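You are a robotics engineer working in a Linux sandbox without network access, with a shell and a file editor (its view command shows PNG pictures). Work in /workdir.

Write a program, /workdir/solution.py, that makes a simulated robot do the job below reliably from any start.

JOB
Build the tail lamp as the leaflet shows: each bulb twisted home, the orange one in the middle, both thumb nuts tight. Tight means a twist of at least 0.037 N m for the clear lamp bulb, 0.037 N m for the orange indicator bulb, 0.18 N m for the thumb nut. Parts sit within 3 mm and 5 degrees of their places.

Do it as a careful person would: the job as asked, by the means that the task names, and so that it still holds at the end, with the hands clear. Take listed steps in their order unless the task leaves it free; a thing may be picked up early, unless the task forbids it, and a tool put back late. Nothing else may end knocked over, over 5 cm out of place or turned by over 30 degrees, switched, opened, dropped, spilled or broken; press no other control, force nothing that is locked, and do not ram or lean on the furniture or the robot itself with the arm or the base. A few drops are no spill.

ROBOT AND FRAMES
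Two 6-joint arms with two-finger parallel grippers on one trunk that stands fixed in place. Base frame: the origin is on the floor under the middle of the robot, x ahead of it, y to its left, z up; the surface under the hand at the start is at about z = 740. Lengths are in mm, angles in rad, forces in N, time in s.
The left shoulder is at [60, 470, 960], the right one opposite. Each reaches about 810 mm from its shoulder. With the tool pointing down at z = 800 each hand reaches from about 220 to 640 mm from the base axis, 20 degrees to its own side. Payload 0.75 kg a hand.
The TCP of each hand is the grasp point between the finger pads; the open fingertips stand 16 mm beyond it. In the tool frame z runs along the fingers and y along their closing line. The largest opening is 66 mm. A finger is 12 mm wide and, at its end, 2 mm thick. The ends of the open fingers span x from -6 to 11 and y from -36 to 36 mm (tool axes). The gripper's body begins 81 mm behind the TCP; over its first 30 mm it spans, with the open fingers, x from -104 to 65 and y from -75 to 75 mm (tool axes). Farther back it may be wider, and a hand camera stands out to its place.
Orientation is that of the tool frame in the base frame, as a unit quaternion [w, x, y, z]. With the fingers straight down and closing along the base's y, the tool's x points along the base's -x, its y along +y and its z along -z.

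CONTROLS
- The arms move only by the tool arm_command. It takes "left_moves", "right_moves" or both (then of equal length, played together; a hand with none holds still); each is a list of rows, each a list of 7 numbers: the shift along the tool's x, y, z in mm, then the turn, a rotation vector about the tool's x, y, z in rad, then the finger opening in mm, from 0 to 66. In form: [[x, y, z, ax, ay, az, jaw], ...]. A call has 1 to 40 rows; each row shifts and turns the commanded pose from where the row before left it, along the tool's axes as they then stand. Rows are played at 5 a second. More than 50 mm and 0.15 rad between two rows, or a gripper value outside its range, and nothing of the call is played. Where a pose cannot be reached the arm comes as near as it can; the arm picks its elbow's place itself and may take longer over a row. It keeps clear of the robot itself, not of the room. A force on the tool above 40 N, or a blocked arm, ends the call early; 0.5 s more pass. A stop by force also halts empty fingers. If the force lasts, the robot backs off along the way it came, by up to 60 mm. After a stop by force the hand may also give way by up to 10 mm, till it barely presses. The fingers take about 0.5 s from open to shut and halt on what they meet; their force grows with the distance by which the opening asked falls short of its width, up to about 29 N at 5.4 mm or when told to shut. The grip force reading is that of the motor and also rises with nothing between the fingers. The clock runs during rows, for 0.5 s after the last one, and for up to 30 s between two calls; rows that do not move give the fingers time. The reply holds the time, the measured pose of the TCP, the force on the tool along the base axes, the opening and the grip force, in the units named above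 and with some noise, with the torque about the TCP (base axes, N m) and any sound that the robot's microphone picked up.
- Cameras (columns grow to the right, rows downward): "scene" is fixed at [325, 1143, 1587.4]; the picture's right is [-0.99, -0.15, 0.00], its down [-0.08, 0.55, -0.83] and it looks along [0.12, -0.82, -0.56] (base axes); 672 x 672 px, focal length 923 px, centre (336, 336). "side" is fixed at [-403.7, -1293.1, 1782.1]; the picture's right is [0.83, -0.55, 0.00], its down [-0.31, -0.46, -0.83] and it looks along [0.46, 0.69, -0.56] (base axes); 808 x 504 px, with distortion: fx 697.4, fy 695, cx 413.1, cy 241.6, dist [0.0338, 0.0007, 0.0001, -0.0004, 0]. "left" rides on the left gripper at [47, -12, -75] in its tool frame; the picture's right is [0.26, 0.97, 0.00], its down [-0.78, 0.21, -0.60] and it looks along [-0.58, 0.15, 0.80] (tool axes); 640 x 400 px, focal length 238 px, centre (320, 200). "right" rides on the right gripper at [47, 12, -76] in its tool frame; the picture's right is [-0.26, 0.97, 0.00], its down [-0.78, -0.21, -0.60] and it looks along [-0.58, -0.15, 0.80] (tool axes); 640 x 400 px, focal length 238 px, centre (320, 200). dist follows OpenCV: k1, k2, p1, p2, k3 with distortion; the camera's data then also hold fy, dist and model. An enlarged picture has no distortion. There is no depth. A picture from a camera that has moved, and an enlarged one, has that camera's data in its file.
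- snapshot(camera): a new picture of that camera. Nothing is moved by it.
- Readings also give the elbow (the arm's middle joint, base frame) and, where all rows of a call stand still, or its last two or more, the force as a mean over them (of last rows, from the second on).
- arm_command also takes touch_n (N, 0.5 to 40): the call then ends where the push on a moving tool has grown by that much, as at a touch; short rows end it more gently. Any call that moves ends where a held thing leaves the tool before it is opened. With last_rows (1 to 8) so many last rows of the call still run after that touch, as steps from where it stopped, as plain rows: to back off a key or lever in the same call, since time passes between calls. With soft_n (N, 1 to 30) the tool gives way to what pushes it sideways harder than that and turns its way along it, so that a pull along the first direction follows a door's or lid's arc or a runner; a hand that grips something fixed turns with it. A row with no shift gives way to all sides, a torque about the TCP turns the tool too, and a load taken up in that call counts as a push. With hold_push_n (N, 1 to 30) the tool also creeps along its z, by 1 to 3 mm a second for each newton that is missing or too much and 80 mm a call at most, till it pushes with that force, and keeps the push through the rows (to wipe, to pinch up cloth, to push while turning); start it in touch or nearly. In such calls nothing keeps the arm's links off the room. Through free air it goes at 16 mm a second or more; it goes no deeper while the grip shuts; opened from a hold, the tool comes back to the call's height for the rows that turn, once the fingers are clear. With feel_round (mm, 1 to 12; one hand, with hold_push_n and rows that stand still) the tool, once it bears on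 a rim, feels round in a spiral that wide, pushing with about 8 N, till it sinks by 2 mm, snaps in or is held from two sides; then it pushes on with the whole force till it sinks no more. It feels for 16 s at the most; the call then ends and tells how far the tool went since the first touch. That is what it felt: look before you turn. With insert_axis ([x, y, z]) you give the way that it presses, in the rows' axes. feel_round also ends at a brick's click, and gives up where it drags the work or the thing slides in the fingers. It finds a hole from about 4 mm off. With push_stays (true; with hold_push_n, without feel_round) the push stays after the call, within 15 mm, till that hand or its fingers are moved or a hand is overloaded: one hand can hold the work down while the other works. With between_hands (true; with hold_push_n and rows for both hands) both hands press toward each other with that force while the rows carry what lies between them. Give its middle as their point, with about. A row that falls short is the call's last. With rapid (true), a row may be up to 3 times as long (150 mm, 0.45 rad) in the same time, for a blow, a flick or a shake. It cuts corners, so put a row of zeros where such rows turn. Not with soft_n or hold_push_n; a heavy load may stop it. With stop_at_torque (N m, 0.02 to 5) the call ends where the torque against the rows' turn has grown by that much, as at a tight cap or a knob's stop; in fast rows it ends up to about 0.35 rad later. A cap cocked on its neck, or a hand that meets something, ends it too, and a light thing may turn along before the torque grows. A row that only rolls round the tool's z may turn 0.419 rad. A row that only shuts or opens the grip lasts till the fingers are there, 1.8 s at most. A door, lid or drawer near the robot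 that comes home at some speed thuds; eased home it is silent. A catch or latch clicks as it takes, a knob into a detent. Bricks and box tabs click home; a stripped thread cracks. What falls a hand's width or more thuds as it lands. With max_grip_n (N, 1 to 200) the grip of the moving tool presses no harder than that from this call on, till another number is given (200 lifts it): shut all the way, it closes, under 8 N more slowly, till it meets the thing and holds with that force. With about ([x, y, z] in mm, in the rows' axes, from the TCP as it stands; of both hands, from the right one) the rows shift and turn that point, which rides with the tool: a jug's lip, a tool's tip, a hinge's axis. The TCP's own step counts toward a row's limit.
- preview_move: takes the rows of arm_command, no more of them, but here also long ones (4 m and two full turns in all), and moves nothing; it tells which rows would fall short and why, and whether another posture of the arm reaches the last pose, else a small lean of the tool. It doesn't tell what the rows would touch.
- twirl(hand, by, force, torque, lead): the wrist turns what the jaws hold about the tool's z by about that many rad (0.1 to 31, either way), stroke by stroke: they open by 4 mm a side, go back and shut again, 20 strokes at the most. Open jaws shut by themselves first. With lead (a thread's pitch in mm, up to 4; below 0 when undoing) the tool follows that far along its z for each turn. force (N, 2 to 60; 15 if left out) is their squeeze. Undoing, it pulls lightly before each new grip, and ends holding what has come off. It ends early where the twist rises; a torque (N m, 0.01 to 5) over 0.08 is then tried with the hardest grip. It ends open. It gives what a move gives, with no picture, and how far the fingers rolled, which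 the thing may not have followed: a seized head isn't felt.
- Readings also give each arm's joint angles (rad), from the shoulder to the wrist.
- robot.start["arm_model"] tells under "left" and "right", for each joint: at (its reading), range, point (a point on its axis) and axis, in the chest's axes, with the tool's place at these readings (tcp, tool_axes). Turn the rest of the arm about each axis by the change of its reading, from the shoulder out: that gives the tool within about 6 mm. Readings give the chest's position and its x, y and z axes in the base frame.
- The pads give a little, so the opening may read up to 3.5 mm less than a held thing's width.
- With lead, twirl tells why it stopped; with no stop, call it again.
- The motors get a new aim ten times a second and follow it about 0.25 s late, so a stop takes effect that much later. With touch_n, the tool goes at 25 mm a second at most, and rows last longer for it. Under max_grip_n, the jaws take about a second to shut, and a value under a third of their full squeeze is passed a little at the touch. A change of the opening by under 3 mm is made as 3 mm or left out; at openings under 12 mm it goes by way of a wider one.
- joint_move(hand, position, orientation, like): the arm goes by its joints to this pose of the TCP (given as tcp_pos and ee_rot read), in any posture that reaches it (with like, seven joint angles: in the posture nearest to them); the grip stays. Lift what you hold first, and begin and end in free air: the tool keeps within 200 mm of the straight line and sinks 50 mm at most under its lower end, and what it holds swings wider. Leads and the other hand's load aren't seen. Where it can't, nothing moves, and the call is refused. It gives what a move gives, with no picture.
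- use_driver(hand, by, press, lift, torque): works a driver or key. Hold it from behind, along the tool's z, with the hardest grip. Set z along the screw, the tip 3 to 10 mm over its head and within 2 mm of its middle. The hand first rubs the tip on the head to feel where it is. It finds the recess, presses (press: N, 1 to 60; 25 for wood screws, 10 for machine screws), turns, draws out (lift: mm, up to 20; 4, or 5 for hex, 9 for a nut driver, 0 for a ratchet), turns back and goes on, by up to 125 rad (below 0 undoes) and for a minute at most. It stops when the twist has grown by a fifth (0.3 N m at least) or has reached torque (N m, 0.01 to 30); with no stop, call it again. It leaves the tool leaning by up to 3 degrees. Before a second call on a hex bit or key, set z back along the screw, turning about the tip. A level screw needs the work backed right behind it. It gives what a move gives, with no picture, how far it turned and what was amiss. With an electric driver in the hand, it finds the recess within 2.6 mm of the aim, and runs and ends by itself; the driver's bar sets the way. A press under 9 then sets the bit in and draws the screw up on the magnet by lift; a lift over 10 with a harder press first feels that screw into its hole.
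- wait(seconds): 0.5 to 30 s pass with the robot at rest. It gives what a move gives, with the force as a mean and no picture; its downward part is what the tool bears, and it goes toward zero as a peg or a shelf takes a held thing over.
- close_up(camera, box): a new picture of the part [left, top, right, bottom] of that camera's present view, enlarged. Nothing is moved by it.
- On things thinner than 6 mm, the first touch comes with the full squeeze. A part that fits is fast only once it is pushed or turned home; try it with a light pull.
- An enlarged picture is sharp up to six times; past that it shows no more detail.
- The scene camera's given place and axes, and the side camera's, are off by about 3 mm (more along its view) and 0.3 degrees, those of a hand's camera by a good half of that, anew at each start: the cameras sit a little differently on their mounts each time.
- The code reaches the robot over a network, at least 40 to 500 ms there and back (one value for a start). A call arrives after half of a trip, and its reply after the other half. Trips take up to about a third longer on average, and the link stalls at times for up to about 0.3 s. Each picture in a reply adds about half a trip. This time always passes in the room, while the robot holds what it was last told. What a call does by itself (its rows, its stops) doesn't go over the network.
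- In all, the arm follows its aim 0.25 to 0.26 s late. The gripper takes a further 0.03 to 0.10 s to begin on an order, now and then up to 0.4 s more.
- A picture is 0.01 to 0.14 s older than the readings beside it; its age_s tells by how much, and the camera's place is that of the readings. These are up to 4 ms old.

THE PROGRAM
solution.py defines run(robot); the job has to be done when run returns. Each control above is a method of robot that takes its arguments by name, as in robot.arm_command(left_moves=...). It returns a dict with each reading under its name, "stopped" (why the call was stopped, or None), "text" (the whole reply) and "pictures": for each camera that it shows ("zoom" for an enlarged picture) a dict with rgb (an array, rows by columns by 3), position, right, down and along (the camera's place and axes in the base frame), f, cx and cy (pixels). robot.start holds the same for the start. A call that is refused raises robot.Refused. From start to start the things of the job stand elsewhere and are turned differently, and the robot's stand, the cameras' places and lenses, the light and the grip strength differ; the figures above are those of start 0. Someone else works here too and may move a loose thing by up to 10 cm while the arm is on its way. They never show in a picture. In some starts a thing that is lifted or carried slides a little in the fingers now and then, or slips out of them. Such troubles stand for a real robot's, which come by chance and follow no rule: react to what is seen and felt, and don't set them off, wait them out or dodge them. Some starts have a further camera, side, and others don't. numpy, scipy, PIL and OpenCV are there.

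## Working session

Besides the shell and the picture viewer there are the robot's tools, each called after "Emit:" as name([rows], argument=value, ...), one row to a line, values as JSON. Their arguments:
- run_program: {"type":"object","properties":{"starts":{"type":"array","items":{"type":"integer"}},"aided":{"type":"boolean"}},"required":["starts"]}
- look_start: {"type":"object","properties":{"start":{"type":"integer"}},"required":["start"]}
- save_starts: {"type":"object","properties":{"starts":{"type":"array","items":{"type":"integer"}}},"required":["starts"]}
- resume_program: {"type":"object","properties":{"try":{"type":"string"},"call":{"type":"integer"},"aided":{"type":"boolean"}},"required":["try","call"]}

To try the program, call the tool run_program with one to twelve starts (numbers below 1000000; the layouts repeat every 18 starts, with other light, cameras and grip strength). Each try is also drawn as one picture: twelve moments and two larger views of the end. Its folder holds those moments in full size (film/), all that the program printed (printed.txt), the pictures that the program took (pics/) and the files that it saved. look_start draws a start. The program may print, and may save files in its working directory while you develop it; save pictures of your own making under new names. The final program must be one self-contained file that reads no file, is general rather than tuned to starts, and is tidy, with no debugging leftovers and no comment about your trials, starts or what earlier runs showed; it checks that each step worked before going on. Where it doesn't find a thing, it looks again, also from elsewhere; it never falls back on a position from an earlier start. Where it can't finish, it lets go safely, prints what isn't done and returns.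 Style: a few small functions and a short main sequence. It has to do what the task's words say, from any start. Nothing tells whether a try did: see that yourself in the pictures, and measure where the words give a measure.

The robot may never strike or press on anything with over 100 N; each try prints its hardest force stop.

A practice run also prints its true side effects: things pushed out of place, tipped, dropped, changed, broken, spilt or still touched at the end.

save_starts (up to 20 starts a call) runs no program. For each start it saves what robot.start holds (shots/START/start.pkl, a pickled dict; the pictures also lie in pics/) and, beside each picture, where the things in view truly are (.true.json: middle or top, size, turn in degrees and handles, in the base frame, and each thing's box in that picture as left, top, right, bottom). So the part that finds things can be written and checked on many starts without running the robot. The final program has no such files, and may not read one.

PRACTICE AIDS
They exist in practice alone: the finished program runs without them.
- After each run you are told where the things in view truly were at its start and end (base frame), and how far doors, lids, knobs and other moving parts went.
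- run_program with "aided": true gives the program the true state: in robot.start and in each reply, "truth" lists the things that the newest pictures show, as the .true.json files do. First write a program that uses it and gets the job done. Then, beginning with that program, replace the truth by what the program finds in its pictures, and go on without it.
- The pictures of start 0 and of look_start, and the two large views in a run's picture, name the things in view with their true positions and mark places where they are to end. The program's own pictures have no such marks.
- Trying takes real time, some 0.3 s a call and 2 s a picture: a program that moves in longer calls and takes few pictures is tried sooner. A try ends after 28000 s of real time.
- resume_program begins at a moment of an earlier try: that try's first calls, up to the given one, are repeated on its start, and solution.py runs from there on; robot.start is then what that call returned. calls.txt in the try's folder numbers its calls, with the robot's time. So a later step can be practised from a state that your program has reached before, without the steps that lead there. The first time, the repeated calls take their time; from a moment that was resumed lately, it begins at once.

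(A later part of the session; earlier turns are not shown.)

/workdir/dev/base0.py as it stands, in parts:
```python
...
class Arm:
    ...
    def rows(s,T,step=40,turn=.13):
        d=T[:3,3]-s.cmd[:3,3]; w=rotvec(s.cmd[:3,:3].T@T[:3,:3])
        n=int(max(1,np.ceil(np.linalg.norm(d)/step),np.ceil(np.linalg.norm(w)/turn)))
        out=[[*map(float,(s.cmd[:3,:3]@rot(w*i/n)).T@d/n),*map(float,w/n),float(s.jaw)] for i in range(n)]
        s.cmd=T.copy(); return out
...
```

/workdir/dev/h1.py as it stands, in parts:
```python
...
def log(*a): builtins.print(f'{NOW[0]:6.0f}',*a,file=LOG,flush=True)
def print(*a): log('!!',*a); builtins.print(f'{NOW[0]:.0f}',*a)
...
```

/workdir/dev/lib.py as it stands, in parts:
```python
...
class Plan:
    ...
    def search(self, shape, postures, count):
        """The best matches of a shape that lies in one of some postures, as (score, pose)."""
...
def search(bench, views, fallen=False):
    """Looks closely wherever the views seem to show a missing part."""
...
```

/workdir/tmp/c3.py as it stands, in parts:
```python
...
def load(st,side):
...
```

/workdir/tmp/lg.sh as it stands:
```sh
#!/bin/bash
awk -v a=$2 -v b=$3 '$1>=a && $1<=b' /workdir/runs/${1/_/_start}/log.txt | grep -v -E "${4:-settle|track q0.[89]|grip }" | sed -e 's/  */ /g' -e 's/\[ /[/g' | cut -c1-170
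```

Emit:
run_program(starts=[323265,628432,687498,227017,326288,308960], aided=true)

```text
start 323265: the program ran to its end; ended at 2827 s after 1455 calls; force stops 0; side effects: none; picture: runs/051_start323265/film.png
truly, at the start (base frame, mm): lamp housing middle [244.0, 135.0, 763.0], turned -85.0 degrees; red lens middle [277.0, 430.0, 762.0], turned -161.0 degrees; orange lens middle [430.0, 212.0, 762.0], turned 178.0 degrees; clear lens middle [479.0, 413.0, 762.0], turned -79.0 degrees; lamp bezel middle [481.0, -39.0, 744.0], turned -104.0 degrees; clear lamp bulb middle [432.0, -275.0, 751.0], turned -44.0 degrees; orange indicator bulb middle [366.0, -409.0, 751.0], turned -79.0 degrees; clear lamp bulb middle [247.0, -81.0, 751.0], turned 81.0 degrees; thumb nut middle [365.0, 1.0, 748.0], turned 153.0 degrees; thumb nut middle [495.0, -258.0, 748.0], turned 35.0 degrees; bulb block middle [350.0, -240.0, 748.0], turned -90.0 degrees; leaflet middle [755.0, 90.0, 873.0], turned -103.0 degrees
truly, at the end (base frame, mm): lamp housing middle [243.0, 125.0, 763.0], turned -88.0 degrees; red lens middle [241.0, 184.0, 778.0], turned 91.0 degrees; orange lens middle [243.0, 116.0, 778.0], turned -179.0 degrees; clear lens middle [244.0, 48.0, 778.0], turned -88.0 degrees; lamp bezel middle [243.0, 117.0, 766.0], turned -89.0 degrees; clear lamp bulb middle [245.0, 48.0, 770.0], turned -111.0 degrees; orange indicator bulb middle [243.0, 116.0, 770.0], turned 158.0 degrees; clear lamp bulb middle [241.0, 184.0, 770.0], turned -64.0 degrees; thumb nut middle [239.0, 251.0, 779.0], turned -82.0 degrees; thumb nut middle [247.0, -19.0, 779.0], turned 17.0 degrees; bulb block middle [350.0, -240.0, 748.0], turned -90.0 degrees

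start 628432: the program ran to its end; ended at 2635 s after 1171 calls; force stops 0; side effects: none; picture: runs/051_start628432/film.png
truly, at the start (base frame, mm): lamp housing middle [301.0, -32.0, 763.0], turned 116.0 degrees; red lens middle [369.0, 195.0, 762.0], turned -87.0 degrees; orange lens middle [259.0, 254.0, 762.0], turned 160.0 degrees; clear lens middle [478.0, 168.0, 762.0], turned -150.0 degrees; lamp bezel middle [513.0, -82.0, 744.0], turned -88.0 degrees; clear lamp bulb middle [436.0, -405.0, 751.0], turned -106.0 degrees; orange indicator bulb middle [252.0, -261.0, 751.0], turned 122.0 degrees; clear lamp bulb middle [411.0, -279.0, 751.0], turned -72.0 degrees; thumb nut middle [240.0, -541.0, 748.0], turned 80.0 degrees; thumb nut middle [287.0, -365.0, 748.0], turned 89.0 degrees; bulb block middle [350.0, -390.0, 748.0], turned -90.0 degrees
truly, at the end (base frame, mm): lamp housing middle [300.0, -38.0, 763.0], turned 112.0 degrees; red lens middle [323.0, -93.0, 778.0], turned -68.0 degrees; orange lens middle [298.0, -30.0, 778.0], turned 112.0 degrees; clear lens middle [271.0, 33.0, 778.0], turned -157.0 degrees; lamp bezel middle [297.0, -30.0, 766.0], turned -67.0 degrees; clear lamp bulb middle [323.0, -93.0, 770.0], turned -167.0 degrees; orange indicator bulb middle [297.0, -30.0, 770.0], turned 57.0 degrees; clear lamp bulb middle [271.0, 33.0, 770.0], turned -135.0 degrees; thumb nut middle [349.0, -155.0, 779.0], turned -149.0 degrees; thumb nut middle [246.0, 95.0, 779.0], turned -27.0 degrees; bulb block middle [350.0, -390.0, 748.0], turned -90.0 degrees

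start 687498: the program ran to its end; ended at 2973 s after 1399 calls; force stops 0; side effects: none; picture: runs/051_start687498/film.png
truly, at the start (base frame, mm): lamp housing middle [450.0, 58.0, 763.0], turned -90.0 degrees; red lens middle [327.0, 176.0, 762.0], turned -98.0 degrees; orange lens middle [312.0, 267.0, 762.0], turned 167.0 degrees; clear lens middle [436.0, 373.0, 762.0], turned 20.0 degrees; lamp bezel middle [563.0, 223.0, 744.0], turned 82.0 degrees; clear lamp bulb middle [347.0, 24.0, 751.0], turned 59.0 degrees; orange indicator bulb middle [377.0, -171.0, 751.0], turned -67.0 degrees; clear lamp bulb middle [580.0, -399.0, 751.0], turned 54.0 degrees; thumb nut middle [607.0, -235.0, 748.0], turned -138.0 degrees; thumb nut middle [520.0, -140.0, 748.0], turned -150.0 degrees; bulb block middle [450.0, -240.0, 748.0], turned -90.0 degrees
truly, at the end (base frame, mm): lamp housing middle [438.0, 66.0, 763.0], turned -96.0 degrees; red lens middle [444.0, 125.0, 778.0], turned -6.0 degrees; orange lens middle [437.0, 57.0, 778.0], turned -96.0 degrees; clear lens middle [431.0, -10.0, 778.0], turned 174.0 degrees; lamp bezel middle [437.0, 57.0, 766.0], turned 84.0 degrees; clear lamp bulb middle [444.0, 125.0, 770.0], turned 53.0 degrees; orange indicator bulb middle [437.0, 57.0, 770.0], turned 165.0 degrees; clear lamp bulb middle [431.0, -10.0, 770.0], turned 1.0 degrees; thumb nut middle [424.0, -77.0, 779.0], turned 18.0 degrees; thumb nut middle [451.0, 192.0, 779.0], turned -88.0 degrees

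start 227017: the program ran to its end; ended at 3188 s after 1592 calls; force stops 0; side effects: none; picture: runs/051_start227017/film.png
truly, at the start (base frame, mm): lamp housing middle [490.0, 88.0, 763.0], turned -81.0 degrees; red lens middle [354.0, 427.0, 762.0], turned 93.0 degrees; orange lens middle [366.0, 192.0, 762.0], turned 92.0 degrees; clear lens middle [513.0, 346.0, 762.0], turned 177.0 degrees; lamp bezel middle [638.0, 225.0, 744.0], turned -101.0 degrees; clear lamp bulb middle [380.0, -270.0, 751.0], turned -121.0 degrees; orange indicator bulb middle [562.0, -259.0, 751.0], turned -36.0 degrees; clear lamp bulb middle [323.0, -134.0, 751.0], turned -149.0 degrees; thumb nut middle [289.0, -54.0, 748.0], turned 82.0 degrees; thumb nut middle [381.0, 14.0, 748.0], turned 34.0 degrees; bulb block middle [450.0, -240.0, 748.0], turned -90.0 degrees
truly, at the end (base frame, mm): lamp housing middle [461.0, 85.0, 763.0], turned -81.0 degrees; red lens middle [452.0, 143.0, 778.0], turned -171.0 degrees; orange lens middle [463.0, 76.0, 778.0], turned -171.0 degrees; clear lens middle [473.0, 9.0, 778.0], turned -170.0 degrees; lamp bezel middle [463.0, 77.0, 766.0], turned -81.0 degrees; clear lamp bulb middle [474.0, 9.0, 770.0], turned 148.0 degrees; orange indicator bulb middle [463.0, 76.0, 770.0], turned 28.0 degrees; clear lamp bulb middle [452.0, 144.0, 770.0], turned 0.0 degrees; thumb nut middle [484.0, -57.0, 779.0], turned 111.0 degrees; thumb nut middle [441.0, 210.0, 779.0], turned 30.0 degrees; bulb block middle [450.0, -240.0, 748.0], turned -90.0 degrees
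2256 mount, nut: the fingers closed to 0.0 mm on what should be the nut
2345 mount, nut: the nut is not seen where it should be
2904 tighten, nut: the nut is not seen where it should be

start 326288: the program ran to its end; ended at 2315 s after 1189 calls; force stops 0; side effects: none; picture: runs/051_start326288/film.png
truly, at the start (base frame, mm): lamp housing middle [400.0, 108.0, 763.0], turned -90.0 degrees; red lens middle [557.0, 322.0, 762.0], turned 85.0 degrees; orange lens middle [283.0, 342.0, 762.0], turned -113.0 degrees; clear lens middle [466.0, 426.0, 762.0], turned -12.0 degrees; lamp bezel middle [546.0, 70.0, 744.0], turned -95.0 degrees; clear lamp bulb middle [409.0, -345.0, 751.0], turned -176.0 degrees; orange indicator bulb middle [314.0, -364.0, 751.0], turned -139.0 degrees; clear lamp bulb middle [521.0, -235.0, 751.0], turned 39.0 degrees; thumb nut middle [287.0, 144.0, 748.0], turned -137.0 degrees; thumb nut middle [277.0, -239.0, 748.0], turned 60.0 degrees; bulb block middle [400.0, -190.0, 748.0], turned -90.0 degrees
truly, at the end (base frame, mm): lamp housing middle [387.0, 103.0, 763.0], turned -94.0 degrees; red lens middle [391.0, 162.0, 778.0], turned -4.0 degrees; orange lens middle [386.0, 95.0, 778.0], turned 176.0 degrees; clear lens middle [381.0, 27.0, 778.0], turned -4.0 degrees; lamp bezel middle [387.0, 94.0, 766.0], turned -94.0 degrees; clear lamp bulb middle [381.0, 26.0, 770.0], turned -159.0 degrees; orange indicator bulb middle [386.0, 94.0, 770.0], turned -175.0 degrees; clear lamp bulb middle [391.0, 162.0, 770.0], turned 96.0 degrees; thumb nut middle [396.0, 229.0, 779.0], turned -116.0 degrees; thumb nut middle [376.0, -40.0, 779.0], turned 158.0 degrees

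start 308960: the program ran to its end; ended at 2268 s after 1181 calls; force stops 0; side effects: none; picture: runs/051_start308960/film.png
truly, at the start (base frame, mm): lamp housing middle [404.0, 37.0, 763.0], turned -87.0 degrees; red lens middle [273.0, 81.0, 762.0], turned -25.0 degrees; orange lens middle [299.0, 367.0, 762.0], turned -176.0 degrees; clear lens middle [523.0, 311.0, 762.0], turned -145.0 degrees; lamp bezel middle [535.0, 64.0, 744.0], turned 100.0 degrees; clear lamp bulb middle [253.0, -165.0, 751.0], turned -151.0 degrees; orange indicator bulb middle [557.0, -161.0, 751.0], turned -5.0 degrees; clear lamp bulb middle [326.0, -200.0, 751.0], turned 58.0 degrees; thumb nut middle [281.0, -26.0, 748.0], turned 122.0 degrees; thumb nut middle [471.0, -177.0, 748.0], turned -129.0 degrees; bulb block middle [400.0, -240.0, 748.0], turned -90.0 degrees
truly, at the end (base frame, mm): lamp housing middle [391.0, 35.0, 763.0], turned -90.0 degrees; red lens middle [391.0, 94.0, 778.0], turned 0.0 degrees; orange lens middle [391.0, 27.0, 778.0], turned -90.0 degrees; clear lens middle [391.0, -42.0, 778.0], turned 90.0 degrees; lamp bezel middle [392.0, 26.0, 766.0], turned 90.0 degrees; clear lamp bulb middle [391.0, 94.0, 770.0], turned 96.0 degrees; orange indicator bulb middle [391.0, 26.0, 770.0], turned 179.0 degrees; clear lamp bulb middle [391.0, -42.0, 770.0], turned 144.0 degrees; thumb nut middle [391.0, 161.0, 779.0], turned -133.0 degrees; thumb nut middle [391.0, -109.0, 779.0], turned 32.0 degrees; bulb block middle [400.0, -240.0, 748.0], turned -90.0 degrees
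```

```bash
cd /workdir; for r in runs/051*; do echo -n "${r#runs/}: "; grep "==" $r/log.txt | awk '{printf "%s:%s ", $3,$1} END{print $NF}'; done; tmp/lg.sh 051_227017 2190 2420 zzz;  tmp/lg.sh 051_227017 2850 2990 zzz
```

```text
051_start227017: 0:0 1:465 2:552 3:698 4:791 5:976 6:1069 7:1215 8:1296 9:1374 10:1462 11:1577 12:1649 13:2218 14:2504 15:3181 16:3182 228MB
051_start308960: 0:0 1:417 2:488 3:610 4:699 5:865 6:950 7:1120 8:1201 9:1266 10:1332 11:1425 12:1528 13:1842 14:1921 15:2259 16:2260 227MB
051_start323265: 0:0 1:532 2:719 3:859 4:954 5:1082 6:1193 7:1336 8:1408 9:1472 10:1542 11:1692 12:1770 13:2118 14:2197 15:2818 16:2820 228MB
051_start326288: 0:0 1:453 2:559 3:686 4:771 5:880 6:968 7:1106 8:1182 9:1263 10:1327 11:1419 12:1476 13:1816 14:1899 15:2308 16:2309 228MB
051_start628432: 0:0 1:482 2:623 3:770 4:896 5:1077 6:1164 7:1317 8:1402 9:1512 10:1594 11:1719 12:1809 13:2183 14:2264 15:2623 16:2624 228MB
051_start687498: 0:0 1:479 2:593 3:768 4:868 5:1000 6:1087 7:1283 8:1373 9:1449 10:1523 11:1647 12:1817 13:2206 14:2318 15:2963 16:2965 225MB
 2197 track q0.24 n14 d [-111.6 -215.7 0.8 -0.2 -0. -9.6] true [470. 90. 763.] y-78 t0 #117
 2215 track q0.84 n144 d [-0.5 -8.4 0.1 -0.2 0. 2.9] true [470. 90. 763.] y-78 t0 #118
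 2215 sits nut q0.94 n157 at [438.5 212.8 769.9] d [0.7 -0. -0.5 -0.1 -0.9 0.3] true [443. 213. 779.] y26 t0 #119
 2215 home True [0.1 -0.7 -0.5] t1
 2218 == 13 mount nut (call 1103) 228MB
 2232 cand NUTS [282.3 -51.9] 0.90/0.93 0.08/0.31 0.08/0.30 #120
 2237 plan right q [0.9 0.9 1.4 0.5 0.8 -1.8] lean 18.0 None
 2246 pick nut q0.88 n77 at [282. -52.3 739.9] d [-0.1 0.5 -0.1 -0. 0. -0.7] true [289. -54. 748.] y82 t0 #121
 2253 settle right 2x [0.1 0.3 0.4 -0.1 -0.1 0. ] Fz 1.9
 2256 grip right 0.0 4.9
 2256 !! mount, nut: the fingers closed to 0.0 mm on what should be the nut
 2284 track q0.71 n153 d [0.2 -0. -0.1 0.1 0.1 -0.1] true [470. 90. 763.] y-78 t0 #122
 2333 fallen nut True q0.53 n128 at [360. -106.8 748. ] t83 true [371. -110. 748.] y97 t0 #123
 2333 confirm q0.47 n91 at [362.8 -108.8 749.8] t155 #124
 2333 plan right q [0.7 0.9 1.4 0.5 0.8 -2. ] lean 60.0 [368.5 -105. 97. ]
 2345 pick nut q0.35 n34 at [359.2 -106.3 760.3] d [-0.9 0.1 -0.4 -0.7 0.1 1.5] true [371. -110. 748.] y97 t0 #125
 2345 !! mount, nut: the nut is not seen where it should be
 2369 track q0.87 n197 d [-0.4 -0.1 0.3 0. 0. 0.1] true [470. 90. 763.] y-78 t0 #126
 2414 fallen nut True q0.96 n234 at [363.3 -109.3 747.1] t1 true [371. -110. 748.] y97 t0 #127
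 2414 confirm q0.96 n158 at [363.4 -109.3 747.3] t2 #128
 2414 plan right q [0.9 0.8 1.6 -0.3 0.6 1.1] lean 17.0 None
 2420 pick nut q0.91 n80 at [363.1 -109.4 740.2] d [-0. 0. -0.1 -0. -0. 0.3] true [371. -110. 748.] y97 t0 #129
 2854 settle right 3x [-0.1 -0.9 1. -0.1 -0.1 -0.2] Fz -3.9
 2869 stroke | 17(w25.9 g26.3) -15 [-1.3 -1.9 -1.4]
 2869 centred nut q0.83 n73 at [493.5 -52.6 772. ] d [1. 0.2 -0.2 -0. 0. -2.1] true [501. -52. 781.] y-37 t0 #151
 2884 stroke | 14(w25.9 g26.0) -11 [-3.9 -3.2 0.8]
 2884 centred nut q0.86 n76 at [495.5 -51.7 771.4] d [2. 0.9 -0.6 -0. -0. 2.6] true [503. -51. 781.] y-146 t0 #152
 2890 settle right 4x [-0.4 -0.5 0.5 0.2 0.1 0.1] Fz 2.3
 2904 stroke | 15(w26.9 g25.7) -10 [7.4 -0.9 6.5]
 2904 centred nut q0.29 n23 at [498.6 -52.9 770.4] d [3. -1.3 -1. 0. 0. -2. ] true [497. -53. 780.] y96 t0 #153
 2904 !! tighten, nut: the nut is not seen where it should be
 2934 track q0.86 n138 d [1.2 -2.2 0. -0. 0. -0.3] true [468. 88. 763.] y-78 t0 #154
 2934 range right [0.8 1.3 0.4 0. 1.4 -2.6] 5.2 lean 2.0
 2947 settle left 2x [-0.8 -0.4 1. 0.2 0.4 0.1] Fz 1.8
 2949 grip left 26.9 15.0
 2956 centred nut q0.91 n80 at [490.4 -53.1 771.1] d [-0.2 0.2 1. -0.2 -0.1 78.8] true [497. -53. 780.] y96 t0 #155
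 2969 settle right 3x [0.3 0.4 0.5 -0.2 0.3 -0.1] Fz 0.9
 2981 centred nut q0.83 n64 at [489.8 -53.7 771.2] d [-0.5 -0.6 0.1 0. 0. -1.6] true [497. -53. 780.] y96 t0 #156
```

```bash
cd /workdir; for s in 323265 628432; do grep -E "track|==" runs/051_start$s/log.txt | sed -e 's/  */ /g' -e 's/ d \[[^]]*\]//' -e 's/(call.*//' | tr '\n' ' ' | sed 's/ [0-9]* ==/\n/g'; echo; done
```

```text
 0 survey housing  
 1 mount clear bulb   568 track q0.95 n651 true [255. 133. 763.] y-89 t0 #14  717 track q0.96 n491 true [255. 133. 763.] y-89 t0 #23 
 2 tighten clear bulb   857 track q0.93 n358 true [251. 133. 763.] y-88 t0 #30 
 3 mount orange bulb   952 track q0.98 n492 true [251. 131. 763.] y-88 t0 #37 
 4 tighten orange bulb   1080 track q0.84 n403 true [246. 132. 763.] y-86 t0 #44 
 5 mount clear bulb   1108 track q0.97 n647 true [252. 134. 763.] y-89 t0 #46  1191 track q0.96 n473 true [251. 134. 763.] y-89 t0 #52 
 6 tighten clear bulb   1334 track q0.96 n466 true [251. 133. 763.] y-89 t0 #59 
 7 mount red lens   1406 track q0.97 n361 true [249. 130. 763.] y-89 t0 #66 
 8 mount orange lens   1470 track q0.96 n211 true [247. 128. 763.] y-89 t0 #72 
 9 mount clear lens   1540 track q0.94 n97 true [247. 129. 763.] y-89 t0 #78 
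 10 mount bezel   1581 track q0.70 n74 true [247. 129. 763.] y-89 t0 #81  1590 track q0.60 n70 true [247. 129. 763.] y-89 t0 #83  1599 track q0.75 n74 true [247. 129. 763.] y-89 t0 #85  1668 track q0.36 n66 true [247. 129. 763.] y-89 t0 #90  1690 track q0.62 n137 true [247. 129. 763.] y-89 t0 #91 
 11 mount nut   1768 track q0.61 n56 true [247. 129. 763.] y-89 t0 #98 
 12 tighten nut   2107 track q0.44 n29 true [245. 129. 763.] y-88 t0 #112  2116 track q0.58 n105 true [245. 129. 763.] y-88 t0 #113 
 13 mount nut   2195 track q0.67 n111 true [244. 126. 763.] y-89 t0 #120 
 14 tighten nut   2816 track q0.66 n96 true [243. 125. 763.] y-88 t0 #148 
 15 keep_in_place housing  
 16 leave housing  

 0 survey housing  
 1 mount clear bulb   542 track q0.97 n631 true [313. -34. 763.] y112 t0 #12  620 track q0.97 n536 true [313. -35. 763.] y112 t0 #18 
 2 tighten clear bulb   767 track q0.98 n537 true [312. -35. 763.] y112 t0 #24 
 3 mount orange bulb   894 track q0.95 n450 true [313. -36. 763.] y112 t0 #34 
 4 tighten orange bulb   1074 track q0.96 n444 true [311. -36. 763.] y111 t0 #42 
 5 mount clear bulb   1161 track q0.97 n404 true [311. -37. 763.] y112 t0 #49 
 6 tighten clear bulb   1314 track q0.92 n379 true [309. -36. 763.] y113 t0 #56 
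 7 mount red lens   1399 track q0.95 n359 true [307. -34. 763.] y113 t0 #62 
 8 mount orange lens   1508 track q0.91 n223 true [306. -33. 763.] y112 t0 #68 
 9 mount clear lens   1591 track q0.96 n118 true [305. -35. 763.] y113 t0 #74 
 10 mount bezel   1634 track q0.95 n105 true [305. -35. 763.] y113 t0 #77  1645 track q0.95 n94 true [305. -35. 763.] y113 t0 #79  1658 track q0.94 n120 true [305. -35. 763.] y113 t0 #81  1716 track q0.80 n192 true [305. -35. 763.] y113 t0 #86 
 11 mount nut   1806 track q0.75 n120 true [305. -36. 763.] y113 t0 #93 
 12 tighten nut   2180 track q0.66 n64 true [303. -37. 763.] y112 t0 #107 
 13 mount nut   2261 track q0.66 n116 true [303. -37. 763.] y112 t0 #114 
 14 tighten nut   2620 track q0.59 n52 true [300. -38. 763.] y112 t0 #129 
 15 keep_in_place housing  
 16 leave housing  
```

```bash
cd /workdir; cat tmp/ov.py; cd tmp; python3 ov.py '05*'; cd ..; tmp/lg.sh 051_323265 2197 2820 "settle|track" | cut -c1-140; tmp/lg.sh 051_687498 2318 2970 "settle|track" | cut -c1-140
```

```text
import re,glob,sys
for f in sorted(glob.glob(f'/workdir/runs/{sys.argv[1]}/log.txt')):
    out=[]; hy=0; first=None; step=0
    for l in open(f):
        if m:=re.search(r'== (\d+)',l): step=int(m[1])
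        if m:=re.search(r'track .* y(-?\d+) t',l): hy=int(m[1])
        if m:=re.search(r'sits .*(nut|bulb) .* (\d+)\.\] y(-?\d+) t',l):
            y=int(m[3])-hy
            if step in (1,3,5,11,13): first=y
            elif first is not None: out.append(f'{m[1]} {(first-y+90)%360-90} z{m[2]}')
    print(f.split('/')[-2],out)
050_start231186 ['bulb 90 z770', 'bulb 122 z770', 'bulb 89 z770', 'nut 69 z779', 'nut 10 z779']
050_start432795 ['bulb 105 z770', 'bulb 137 z770', 'bulb 105 z770']
050_start485602 ['bulb 153 z770', 'bulb 106 z770', 'bulb 91 z770', 'nut 13 z779', 'nut 62 z779']
050_start531767 ['bulb 91 z770', 'bulb 104 z770', 'bulb 90 z770', 'nut -34 z779', 'nut 69 z779']
050_start765833 ['bulb 90 z770', 'bulb 105 z770', 'bulb 89 z770', 'nut 13 z779', 'nut 25 z779']
050_start826818 ['bulb 152 z770', 'bulb 139 z770', 'bulb 89 z770']
050_start932389 ['bulb 104 z770', 'bulb 90 z770', 'bulb 90 z770', 'nut 32 z779', 'nut -42 z779']
050_start941814 ['bulb 90 z770', 'bulb 142 z770', 'bulb 112 z770', 'nut 180 z779', 'nut -36 z779']
051_start227017 ['bulb 90 z770', 'bulb 198 z770', 'bulb 91 z770', 'nut -41 z779', 'nut 29 z779']
051_start308960 ['bulb 90 z770', 'bulb 152 z770', 'bulb 153 z770', 'nut 13 z779', 'nut 13 z779']
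051_start323265 ['bulb 104 z770', 'bulb 106 z770', 'bulb 105 z770', 'nut 14 z779', 'nut 21 z779']
051_start326288 ['bulb 119 z770', 'bulb 89 z770', 'bulb 90 z770', 'nut 10 z779', 'nut 6 z779']
051_start628432 ['bulb 90 z770', 'bulb 135 z770', 'bulb 90 z770', 'nut 15 z779', 'nut 29 z779']
051_start687498 ['bulb 153 z770', 'bulb 90 z770', 'bulb 152 z770', 'nut 11 z779', 'nut -38 z779']
 2197 == 14 tighten nut (call 1094) 228MB
 2197 range right [1.2 0.9 1.3 0. 1. -2.7] 5.4 lean 0.0
 2219 grip left 26.2 14.1
 2227 centred nut q0.90 n79 at [258.9 -12.3 776.4] d [-0.5 1.2 6.4 0.1 -0.1 88. ] true [248. -18. 786.] y37 t0 #122
 2249 centred nut q0.89 n64 at [258. -12.8 777. ] d [-0.9 -0.5 0.6 -0. -0. -0. ] true [248. -18. 786.] y37 t0 #123
 2276 stroke 13 18 9 18 18 -13 | 7(w25.8 g28.5) -5 [-2.1 -4.3 -2.6]
 2276 centred nut q0.83 n69 at [259.3 -12.7 777.3] d [1.3 0.1 0.3 -0. -0. 0.3] true [249. -17. 786.] y91 t0 #124
 2307 stroke | 18(w27.0 g28.2) -7 [1.8 2.3 0.4]
 2307 centred nut q0.88 n64 at [256.8 -13.3 776.6] d [-2.5 -0.5 -0.7 0. -0. 0.7] true [246. -18. 786.] y143 t0 #125
 2341 stroke | 11(w25.8 g27.8) -9 [-3.2 -2.4 0.1]
 2341 centred nut q0.83 n64 at [256.9 -13.1 775.5] d [0.1 0.1 -1.2 -0. 0. -0.2] true [247. -18. 785.] y-160 t0 #126
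 2373 stroke | 16(w27.0 g27.9) -6 [-2.3 -3.1 0.4]
 2373 centred nut q0.83 n67 at [257.6 -12.9 774.3] d [0.7 0.3 -1.1 0. -0. -0.4] true [247. -18. 783.] y-108 t0 #127
 2408 stroke | 11(w25.8 g27.9) -10 [-1.3 -2.4 0.5]
 2408 centred nut q0.84 n69 at [257.6 -12.7 773. ] d [0. 0.2 -1.3 0. -0. -0.4] true [248. -18. 782.] y-53 t0 #128
 2436 stroke | 18(w27.0 g27.6) -9 [0.3 -1.3 0.4]
 2436 centred nut q0.84 n65 at [254.9 -12.9 771.9] d [-2.7 -0.2 -1.1 -0. 0. -0.9] true [244. -18. 781.] y0 t0 #129
 2461 stroke | 20(w25.8 g28.2) -11 [-1.7 2.2 1. ]
 2461 centred nut q0.88 n65 at [255.3 -12.9 771.4] d [0.4 -0. -0.5 0. 0. 1.7] true [245. -18. 780.] y102 t0 #130
 2478 stroke | 18(w27.0 g27.4) 23 20 11 -13 [3.6 -0.1 0.6]
 2478 centred nut q0.83 n66 at [254.1 -13.1 771.2] d [-1.2 -0.1 -0.2 -0. -0. -0.8] true [244. -18. 780.] y77 t0 #131
 2496 stroke | 13(w25.8 g28.1) 8 15 13 -8 [0.4 1.4 0.7]
 2496 centred nut q0.81 n62 at [254.4 -14. 770.9] d [0.3 -1. -0.3 0. 0. -0.5] true [244. -19. 780.] y50 t0 #132
 2513 stroke | 17(w26.6 g28.2) 24 9 10 -9 [3.6 3. 1. ]
 2513 centred nut q0.83 n64 at [253.1 -13.9 771.2] d [-1.3 0.1 0.3 0. -0. -0.6] true [243. -19. 780.] y22 t0 #133
 2531 stroke | 13(w27.0 g28.5) 12 14 17 -8 [0.9 -2.1 -0.1]
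 2531 centred nut q0.79 n67 at [253.7 -13.8 771.1] d [0.6 0.1 -0.1 -0. 0. 0.3] true [243. -19. 780.] y-5 t0 #134
 2550 stroke | 24(w26.6 g27.9) 15 11 14 -7 [1.6 0.1 -0.4]
 2550 centred nut q0.88 n72 at [255. -14.1 770.9] d [1.3 -0.3 -0.2 0. 0. 2.5] true [245. -19. 780.] y-25 t0 #135
 2568 stroke | 13(w26.6 g28.1) 15 15 16 -13 [1.1 -1.4 -0.2]
 2568 centred nut q0.83 n70 at [255.7 -14. 770.6] d [0.6 0.1 -0.3 -0. 0. -1.2] true [246. -19. 780.] y-53 t0 #136
 2584 stroke | 13(w27.0 g27.6) 9 14 13 -6 [0.8 -0.8 -0.3]
 2584 centred nut q0.78 n65 at [256.2 -14.2 770.5] d [0.6 -0.2 -0.1 0. -0. 0.5] true [246. -19. 780.] y-80 t0 #137
 2605 stroke | 14(w27.0 g28.5) 11 21 11 -10 [0.7 -1.6 0.4]
 2605 centred nut q0.80 n66 at [256.3 -14.1 770.6] d [0. 0.2 0.1 0. 0. -1.4] true [246. -19. 780.] y-109 t0 #138
 2622 stroke | 21(w26.2 g27.8) 19 16 12 -9 [-0.1 -4.9 -0.6]
 2622 centred nut q0.79 n71 at [256.8 -13.8 770.5] d [0.5 0.2 -0.2 0. 0. 1.3] true [246. -19. 780.] y-134 t0 #139
 2640 stroke | 21(w26.2 g28.3) 23 15 13 -9 [2.3 -0.3 -0.2]
 2640 centred nut q0.82 n67 at [256.6 -14.3 770.2] d [-0.2 -0.5 -0.2 -0. -0. -2.4] true [246. -19. 780.] y-163 t0 #140
 2658 stroke | 10(w27.0 g27.8) 12 13 22 -9 [1. -2.7 -0.3]
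 2658 centred nut q0.84 n73 at [257.3 -14.1 770.1] d [0.7 0.2 -0.1 -0. 0. 0.2] true [247. -19. 779.] y170 t0 #141
 2682 stroke | 12(w27.0 g27.7) 11 14 16 -9 [2.3 -1.6 0.4]
 2682 centred nut q0.83 n71 at [257.6 -14.2 770.2] d [0.3 -0.1 0.1 -0. -0. -0.3] true [247. -19. 779.] y143 t0 #142
 2701 stroke | 21(w26.2 g27.8) 13 10 21 -12 [-0.4 -3.6 -0.2]
 2701 centred nut q0.81 n70 at [257.9 -14. 770. ] d [0.3 0.2 -0.2 0. 0. 1.1] true [248. -19. 779.] y119 t0 #143
 2716 stroke | 19(w26.2 g28.8) 18 20 24 -12 [-0.6 -3. -0.2]
 2716 centred nut q0.80 n67 at [256.8 -13.7 769.8] d [-1. 0.3 -0.1 -0. -0. -0.5] true [247. -19. 779.] y91 t0 #144
 2734 stroke | 15(w27.0 g28.1) 19 17 20 -13 [4.2 0.7 0.8]
 2734 centred nut q0.78 n64 at [256.4 -13.9 769.9] d [-0.4 -0.3 0.1 -0. 0. 2.4] true [246. -19. 779.] y64 t0 #145
 2755 stroke | 11(w27.0 g28.0) 8 8 11 -11 [1.6 -0.8 -0.7]
 2755 centred nut q0.72 n59 at [255.9 -14.1 769.8] d [-0.6 -0.2 -0.1 0. 0. -0.8] true [246. -19. 779.] y38 t0 #146
 2777 stroke | 23(w25.8 g28.4) 34 41 52 -8 [0.3 -2.9 -1.3]
 2777 centred nut q0.79 n69 at [256.9 -14. 769.7] d [1. 0. -0.1 -0. 0. -2.3] true [247. -19. 779.] y17 t0 #147
 2795 stroke | 27(w27.0 g28.7) 20 17 46 -10 [-2.8 1.7 0.3]
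 2816 sits nut q0.94 n139 at [257.1 -14.1 770.6] d [0.3 0.7 0.2 0.2 -0.7 0.2] true [247. -19. 779.] y17 t0 #149
 2816 home True [0.7 -0.2 0.2] t1
 2818 == 15 keep_in_place housing (call 1453) 228MB
 2820 == 16 leave housing (call 1454) 228MB
 2318 == 14 tighten nut (call 1063) 225MB
 2318 range right [0.8 1. 1. 0. 1.1 -2.7] 5.4 lean 0.0
 2336 grip left 26.9 13.0
 2344 centred nut q0.88 n77 at [440.7 -79.1 777.4] d [-1.2 0.9 7.1 -0.1 -0. 93.8] true [436. -82. 786.] y-17 t0 #121
 2367 centred nut q0.86 n70 at [439.8 -79.1 777.7] d [-1. -0. 0.2 -0. 0. -1.9] true [436. -82. 786.] y-17 t0 #122
 2398 stroke 11 8 13 8 11 -8 | 7(w25.8 g32.8) -8 [-3.4 -0.6 -3.1]
 2398 centred nut q0.86 n74 at [440.6 -78.4 777.6] d [0.9 0.7 -0.1 0. 0. 2.1] true [437. -81. 786.] y35 t0 #123
 2430 stroke | 13(w26.9 g33.3) -13 [1.9 1.1 3.7]
 2430 centred nut q0.87 n73 at [440.2 -78.2 776.5] d [-0.4 0.2 -1.1 -0. -0. -2.2] true [436. -81. 785.] y86 t0 #124
 2462 stroke | 16(w25.8 g32.8) -15 [-0.7 -0.5 0.3]
 2462 centred nut q0.85 n77 at [439.5 -77.9 775.7] d [-0.7 0.3 -0.7 -0. -0. 1.9] true [436. -81. 784.] y142 t0 #125
 2494 stroke | 14(w26.9 g32.9) -11 [-4. -1. -1.7]
 2494 centred nut q0.86 n77 at [440.1 -77.7 774.4] d [0.7 0.2 -1.4 0. -0. -1.6] true [437. -80. 783.] y-166 t0 #126
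 2526 stroke | 10(w25.8 g32.6) -7 [0.9 1. 1.7]
 2526 centred nut q0.81 n70 at [439.3 -77.8 773.6] d [-0.9 -0.1 -0.8 0. -0. 0.3] true [436. -80. 782.] y-109 t0 #127
 2558 stroke | 18(w26.9 g33.5) -10 [-2.9 -2.9 0.9]
 2558 centred nut q0.84 n68 at [439. -77.3 772. ] d [-0.2 0.4 -1.6 0. 0. 0.7] true [436. -80. 781.] y-57 t0 #128
 2584 stroke | 15(w25.8 g33.0) -8 [0.4 3.4 1.2]
 2584 centred nut q0.84 n69 at [437.7 -77.2 771.6] d [-1.4 0.2 -0.4 -0. -0. -0.9] true [434. -80. 780.] y45 t0 #129
 2607 stroke | 15(w26.5 g33.1) 9 12 13 -12 [2.2 1.2 2. ]
 2607 centred nut q0.83 n72 at [435.6 -77.1 771.3] d [-2.1 0.1 -0.2 0. -0. 2. ] true [432. -80. 780.] y20 t0 #130
 2626 stroke | 19(w25.8 g33.2) 16 12 17 -16 [1.2 -0.1 0.4]
 2626 centred nut q0.86 n78 at [435. -77. 771.3] d [-0.5 0.1 -0. 0. -0. -0.9] true [431. -80. 780.] y-8 t0 #131
 2650 stroke | 17(w26.4 g32.8) 17 19 22 -14 [0.1 0.1 0.8]
 2650 centred nut q0.83 n72 at [434.6 -76.8 770.9] d [-0.4 0.2 -0.4 -0. 0. 0.2] true [431. -79. 780.] y-36 t0 #132
 2670 stroke | 18(w26.9 g33.4) 19 20 11 -11 [-1.4 -1.2 -0.5]
 2670 centred nut q0.82 n68 at [433.5 -76.3 771. ] d [-1.1 0.5 0.1 0. 0. -0.3] true [430. -79. 780.] y-62 t0 #133
 2691 stroke | 14(w26.5 g33.2) 12 16 13 -6 [-1.5 -3. -1.8]
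 2691 centred nut q0.83 n65 at [432.5 -76.1 771.1] d [-1. 0.2 0. 0. -0. -0.9] true [429. -79. 780.] y-87 t0 #134
 2717 stroke | 14(w25.8 g32.9) 15 11 13 -10 [-1. -0.2 -0.2]
 2717 centred nut q0.86 n78 at [432.2 -75.7 770.9] d [-0.3 0.4 -0.1 0. -0. 1.3] true [429. -78. 780.] y-115 t0 #135
 2736 stroke | 14(w26.5 g33.0) 10 17 14 -14 [0.6 -1.2 -1. ]
 2736 centred nut q0.87 n71 at [431.8 -75.6 770.7] d [-0.3 0.1 -0.2 -0. 0. -0.8] true [428. -78. 780.] y-143 t0 #136
 2754 stroke | 15(w26.9 g32.6) 11 9 9 -17 [0.4 0.7 0.1]
 2754 centred nut q0.88 n79 at [430.7 -75.7 770.5] d [-1.1 -0.1 -0.2 -0. 0. 0.5] true [427. -78. 780.] y-171 t0 #137
 2775 stroke | 10(w26.5 g32.4) 15 10 9 -10 [-0.9 -1.4 -0.6]
 2775 centred nut q0.86 n72 at [430.4 -75.8 770.3] d [-0.3 -0.1 -0.2 0. -0. -0.6] true [427. -78. 779.] y164 t0 #138
 2794 stroke | 13(w25.8 g33.2) 16 18 12 -11 [0.4 -0.8 -0.5]
 2794 centred nut q0.86 n69 at [429.4 -75.3 770.3] d [-1. 0.4 -0. -0. -0. -0.7] true [426. -78. 779.] y136 t0 #139
 2815 stroke | 13(w26.5 g33.0) 11 16 14 -12 [2.2 0.8 1.3]
 2815 centred nut q0.86 n75 at [429.3 -75.1 770.7] d [-0.1 0.3 0.4 0. -0. 1.3] true [426. -78. 779.] y108 t0 #140
 2838 stroke | 17(w26.9 g32.7) 12 20 13 -20 [-1.1 -0.9 1.5]
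 2838 centred nut q0.88 n72 at [428.6 -75.1 770.4] d [-0.7 -0. -0.3 0. 0. -1.4] true [425. -78. 779.] y81 t0 #141
 2862 stroke | 17(w26.7 g32.4) 22 14 19 -10 [1.1 2.3 0.8]
 2862 centred nut q0.89 n78 at [428.3 -74.9 770.4] d [-0.3 0.2 -0. 0. -0. 1.5] true [425. -78. 779.] y55 t0 #142
 2882 stroke | 12(w25.8 g33.5) 16 12 30 -14 [-1. -0.5 -0.5]
 2882 centred nut q0.83 n69 at [427.6 -74.7 769.8] d [-0.7 0.2 -0.6 -0. 0. 0.1] true [424. -77. 779.] y28 t0 #143
 2902 stroke | 43(w26.5 g32.9) 42 26 22 -18 [0.9 -0.9 1.4]
 2902 centred nut q0.85 n68 at [427.6 -74.5 770.1] d [-0. 0.2 0.2 0. -0. -0.4] true [424. -77. 779.] y21 t0 #144
 2914 stroke | 52(w26.0 g33.4) -9 [0. -0. 0.5]
 2961 sits nut q0.91 n139 at [427.9 -74.3 770.2] d [-1.3 -0. -0. 0.2 0.2 -0.3] true [424. -77. 779.] y18 t0 #147
 2961 home True [0.1 1.3 -0. ] t0
 2963 == 15 keep_in_place housing (call 1397) 225MB
 2965 == 16 leave housing (call 1398) 225MB
```

```bash
cd /workdir; cat > tmp/nt.py <<'E'
import re,glob,sys,pickle
import numpy as np
def rel(f,n):
    d=pickle.load(open(glob.glob(f.replace('log.txt',f'f{n:03d}_*'))[0],'rb')); ts=d['truth']
    t=min([t for t in ts if 'nut' in t['name']],key=lambda t:np.linalg.norm(t['centre']-d['pose'][:3,3]))
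    h=[t for t in ts if 'housing' in t['name']]
    return t['yaw']-h[0]['yaw'] if h else np.nan
for f in sorted(glob.glob(f'/workdir/runs/{sys.argv[1]}/log.txt')):
    step=0; rows=[]
    for l in open(f):
        if m:=re.search(r'== (\d+)',l):
            if rows: print(f.split('/')[-2][9:],step,'idle',idle,'g',g,' '.join(rows[:4]),'...',' '.join(rows[-8:]))
            step=int(m[1]); rows=[]; first=None
        if step in(12,14):
            if m:=re.search(r'(centred|sits) .*#(\d+)',l):
                y=rel(f,int(m[2])); first=y if first is None or np.isnan(first) else first; rows.append(f'<{(first-y+180)%360-180:.0f}>')
            if m:=re.search(r'stroke (.*)\| (.*) -?\d+ \[',l):
                if m[1]: idle=np.median(list(map(int,m[1].split()[:5])))
                g=re.search(r'g([\d.]+)',m[2])[1]; rows.append(re.sub(r'\(.*\)','',m[2]))
E
python3 tmp/nt.py '05*'
```

```text
231186 12 idle 14.0 g 32.6 <0> <0> 15 <-47> ... 15 19 11 14 <34> 13 16 17 23 <62> 21 9 27 39 <69> 30 27 6 36 <70>
231186 14 idle 9.0 g 32.9 <0> <0> 22 <-52> ... 11 19 17 13 <-33> 11 20 10 11 <-7> 21 35 40 40 <10> 0 48 <10>
485602 12 idle 11.0 g 26.4 <0> <-1> 12 <-54> ... 8 9 8 8 <-35> 8 7 8 6 <-9> 25 38 49 <12> 1 24 32 29 <12>
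485602 14 idle 13.0 g 25.9 <0> <0> 9 <89> ... 16 16 14 16 <45> 23 17 21 22 <57> 40 23 26 12 <61> 40 33 16 5 <62>
531767 12 idle 10.0 g 23.2 <0> <0> 7 <-44> ... 7 15 16 11 <-94> 8 8 14 12 <-66> 11 13 32 36 <-34> 29 18 9 32 <-34>
531767 14 idle 14.0 g 23.2 <0> <0> 18 <-51> ... 18 19 13 17 <23> 23 18 11 20 <45> 14 25 37 32 <70> 25 19 33 41 <70>
765833 12 idle 17.0 g 22.0 <0> <0> 21 <-53> ... 9 15 22 20 <-34> 21 22 23 9 <-7> 38 39 42 35 <9> 23 46 44 29 <13>
765833 14 idle 11.0 g 21.8 <0> <0> 16 <-51> ... 15 14 19 17 <-3> 15 17 23 18 <15> 29 46 <24> 22 37 29 23 <25>
932389 12 idle 17.0 g 32.9 <0> <0> 16 <-54> ... 5 8 8 21 <0> 12 13 27 22 <20> 35 58 <29> 7 50 50 41 <32>
932389 14 idle 14.0 g 32.8 <0> <0> 12 <-50> ... 17 21 17 21 <-82> 14 16 14 18 <-54> 26 22 37 43 <-42> 40 39 15 40 <-42>
941814 12 idle 9.0 g 32.7 <0> <0> 10 <-49> ... 12 14 13 13 <128> 12 10 13 17 <155> 15 21 30 52 <179> 41 23 8 51 <-180>
941814 14 idle 11.0 g 33.6 <0> <0> 13 <-47> ... 13 12 16 18 <-84> 9 14 15 16 <-57> 5 11 23 43 <-38> 42 33 19 28 <-36>
227017 12 idle 7.0 g 26.4 <0> <0> 4 <-51> ... 11 10 8 20 <-78> 14 19 16 25 <-50> 15 8 30 30 <-41> 35 24 18 31 <-41>
227017 14 idle 13.0 g 25.9 <0> <0> 15 <117> ... 13 13 15 15 <-9> 15 14 17 13 <15> 37 33 31 20 <25> 34 45 36 28 <29>
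308960 12 idle 8.0 g 33.2 <0> <0> 7 <-50> ... 9 <-48> 8 8 15 6 <-20> 11 11 21 31 <7> 44 <13>
308960 14 idle 13.0 g 32.6 <0> <0> 12 <-52> ... 14 13 10 14 <-25> 7 13 11 31 <2> 28 17 29 52 <13> 40 29 17 42 <13>
323265 12 idle 19.0 g 28.1 <0> <0> 14 <-50> ... 16 18 13 8 <-23> 16 0 9 5 <-2> 27 42 38 1 <10> 32 42 46 37 <14>
323265 14 idle 18.0 g 28.7 <0> <0> 7 <-54> ... 15 19 17 20 <-28> 11 8 8 11 <-2> 23 34 41 52 <20> 27 20 17 46 <20>
326288 12 idle 8.0 g 20.9 <0> <-1> 11 <-57> ... 6 11 9 8 <-37> 20 12 10 8 <-13> 13 18 29 25 <8> 16 20 52 <10>
326288 14 idle 10.0 g 20.9 <0> <0> 8 <-58> ... 13 16 13 12 <-26> 11 14 13 18 <-7> 36 45 <3> 10 37 36 34 <6>
628432 12 idle 12.0 g 33.5 <0> <0> 5 <-58> ... 10 10 11 12 <-41> 8 19 14 7 <-16> 16 22 32 50 <15> 39 18 10 41 <16>
628432 14 idle 11.0 g 33.0 <0> <0> 4 <-52> ... 11 14 9 15 <1> 12 21 24 17 <17> 38 49 <28> 15 44 53 <29>
687498 12 idle 7.0 g 33.2 <0> <0> 10 <-55> ... 21 10 19 20 <-22> 5 7 20 26 <6> 34 23 18 38 <11> 34 29 13 25 <11>
687498 14 idle 11.0 g 33.4 <0> <0> 7 <-52> ... 17 22 14 19 <-74> 12 16 12 30 <-48> 43 42 26 22 <-41> 52 <-38>
```

```bash
cd /workdir; grep -h -E "!!" runs/04[3-9]*/log.txt runs/05*/log.txt | sed -e 's/^ *[0-9]* !! //' -e 's/[0-9.]\+/N/g' | cut -c1-100 | sort | uniq -c | sort -rn | grep -v "Not done" | head -50; grep -E "slipped" runs/05*/log.txt runs/045*/log.txt | cut -c1-120; cat dev/drop.py tmp/cfg.py dev/mk.sh
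```

```text
     12 mount, clear bulb: no hand can get at the clear bulb
     10 mount, nut: the nut is nowhere to be seen
     10 leave, housing: the nut cannot be put in place as it is held
      9 mount, red lens: no hand can get at the red lens
      8 mount, nut: the nut cannot be put in place as it is held
      8 mount, nut: the housing is nowhere to be seen
      7 mount, red lens: no grip gets the red lens to its place
      7 mount, clear lens: no hand can get at the clear lens
      6 mount, red lens: the red lens slipped out of the fingers
      6 mount, red lens: stopped in row N (left hand): the force on the tool passed its limit at N N (the re
      6 mount, orange lens: the orange lens is nowhere to be seen
      6 mount, bezel: the bezel is nowhere to be seen
      5 mount, clear lens: the clear lens is nowhere to be seen
      5 mount, clear bulb: the clear bulb does not go into its socket
      5 mount, bezel: the housing is nowhere to be seen
      4 survey, housing: the red lens is nowhere to be seen
      4 mount, red lens: the red lens is nowhere to be seen
      4 mount, red lens: TEST DROP at [N N N]
      4 mount, nut: the nut does not go on to its stud
      4 mount, nut: no hand can get at the nut
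      4 mount, clear lens: the clear lens is not seen where it should be
      4 mount, clear lens: TEST DROP at [N N N]
      4 mount, bezel: the bezel slipped out of the fingers
      4 mount, bezel: TEST DROP at [N N N]
      3 mount, red lens: TEST DROP at [N  N N]
      3 mount, orange lens: TEST DROP at [N N N]
      3 mount, nut: the nut slipped out of the fingers
      3 mount, nut: the housing is not seen where it should be
      3 mount, nut: TEST DROP at [ N -N  N]
      3 mount, bezel: the bezel cannot be put in place as it is held
      3 mount, bezel: no grip gets the bezel to its place
      3 mount, bezel: TEST DROP at [N  N N]
      2 tighten, orange bulb: no hand can twist the orange bulb
      2 tighten, nut: the nut turns without getting tight
      2 tighten, nut: the nut is not seen where it should be
      2 survey, housing: the orange lens is nowhere to be seen
      2 mount, red lens: the red lens is not seen where it should be
      2 mount, orange lens: the orange lens slipped out of the fingers
      2 mount, orange lens: the orange lens is not seen where it should be
      2 mount, orange lens: TEST DROP at [N  N N]
      2 mount, orange bulb: the orange bulb does not go into its socket
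      2 mount, nut: TEST DROP at [N -N N]
      2 mount, clear lens: the clear lens slipped out of the fingers
      2 mount, bezel: the bezel is not seen where it should be
      2 mount, bezel: no hand can get at the bezel
      1 survey, housing: the clear lens is nowhere to be seen
      1 survey, housing: the bezel is nowhere to be seen
      1 mount, red lens: the red lens does not sit in its place
      1 mount, red lens: stopped in row N (left hand): the held thing left the tool; the commanded pose is n
      1 mount, orange lens: the orange lens does not sit in its place
runs/050_start432795/log.txt:  4365 !! mount, red lens: the red lens slipped out of the fingers
runs/050_start432795/log.txt:  6152 !! mount, red lens: the red lens slipped out of the fingers
runs/050_start485602/log.txt:  2522 !! mount, red lens: the red lens slipped out of the fingers
runs/050_start485602/log.txt:  2607 !! mount, red lens: the red lens slipped out of the fingers
runs/050_start765833/log.txt:  2967 !! mount, clear lens: the clear lens slipped out of the fingers
runs/050_start765833/log.txt:  3113 !! mount, bezel: the bezel slipped out of the fingers
runs/045_start301508/log.txt:  1297 !! mount, bezel: the bezel slipped out of the fingers
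runs/045_start301508/log.txt:  1875 !! mount, nut: the nut slipped out of the fingers
runs/045_start423118/log.txt:  1388 !! mount, red lens: the red lens slipped out of the fingers
runs/045_start423118/log.txt:  1909 !! mount, nut: the nut slipped out of the fingers
runs/045_start734978/log.txt:  1301 !! mount, nut: the nut slipped out of the fingers
runs/045_start872997/log.txt:  1577 !! mount, clear lens: the clear lens slipped out of the fingers
runs/045_start875223/log.txt:  1290 !! mount, bezel: the bezel slipped out of the fingers


# ---- dev: lets go of parts on the way, to practise the recovery
DROPS=G.get('DROPS',dict(lens=1,bezel=2,nut=2,bulb=0)); DONE={}; RNG=np.random.default_rng(G.get('SEED'))
@wrap(None,'drive')
def _(old,arm,aims,*a,**k):
    part=arm.load
    if part and sys._getframe(2).f_code.co_name=='travel' and sys._getframe(3).f_code.co_name=='bring' and DONE.get(part,0)<DROPS[part.name.split()[-1]]:
        DONE[part]=DONE.get(part,0)+1; aims=list(aims); n=RNG.integers(1,len(aims)-1); keepaim=arm.aim
        rows=[r for T in aims[:n] for r in arm.rows_to(T,30)]; arm.jaw=min(arm.width+10,66); rows+=arm.rows_to(aims[n],30)[:2]
        for f in range(0,len(rows),40): arm.note(arm.robot.arm_command(**{arm.side+'_moves':rows[f:f+40]}),True)
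        arm.unload(); old(arm,[]); arm.jaw=0; raise Trouble(f'TEST DROP at {part.pose[:3,3]}')
    return old(arm,aims,*a,**k)
@wrap(None,'tighten')
def _(old,bench,part):
    if part.name in G.get('TIGHTEN',()): old(bench,part)
DROPS=dict(lens=1,bezel=2,nut=1,bulb=0); TIGHTEN=('nut','clear bulb','orange bulb')
#!/bin/bash
cd /workdir; cat src/*.py > dev/lib.py; cp dev/lib.py solution.py
for f in "$@"; do
 if [[ $f == *.pkl ]]; then echo "STATE='$(base64 -w0 $f)'" >> solution.py; else cat $f >> solution.py; fi
done
python3 -m py_compile solution.py
```

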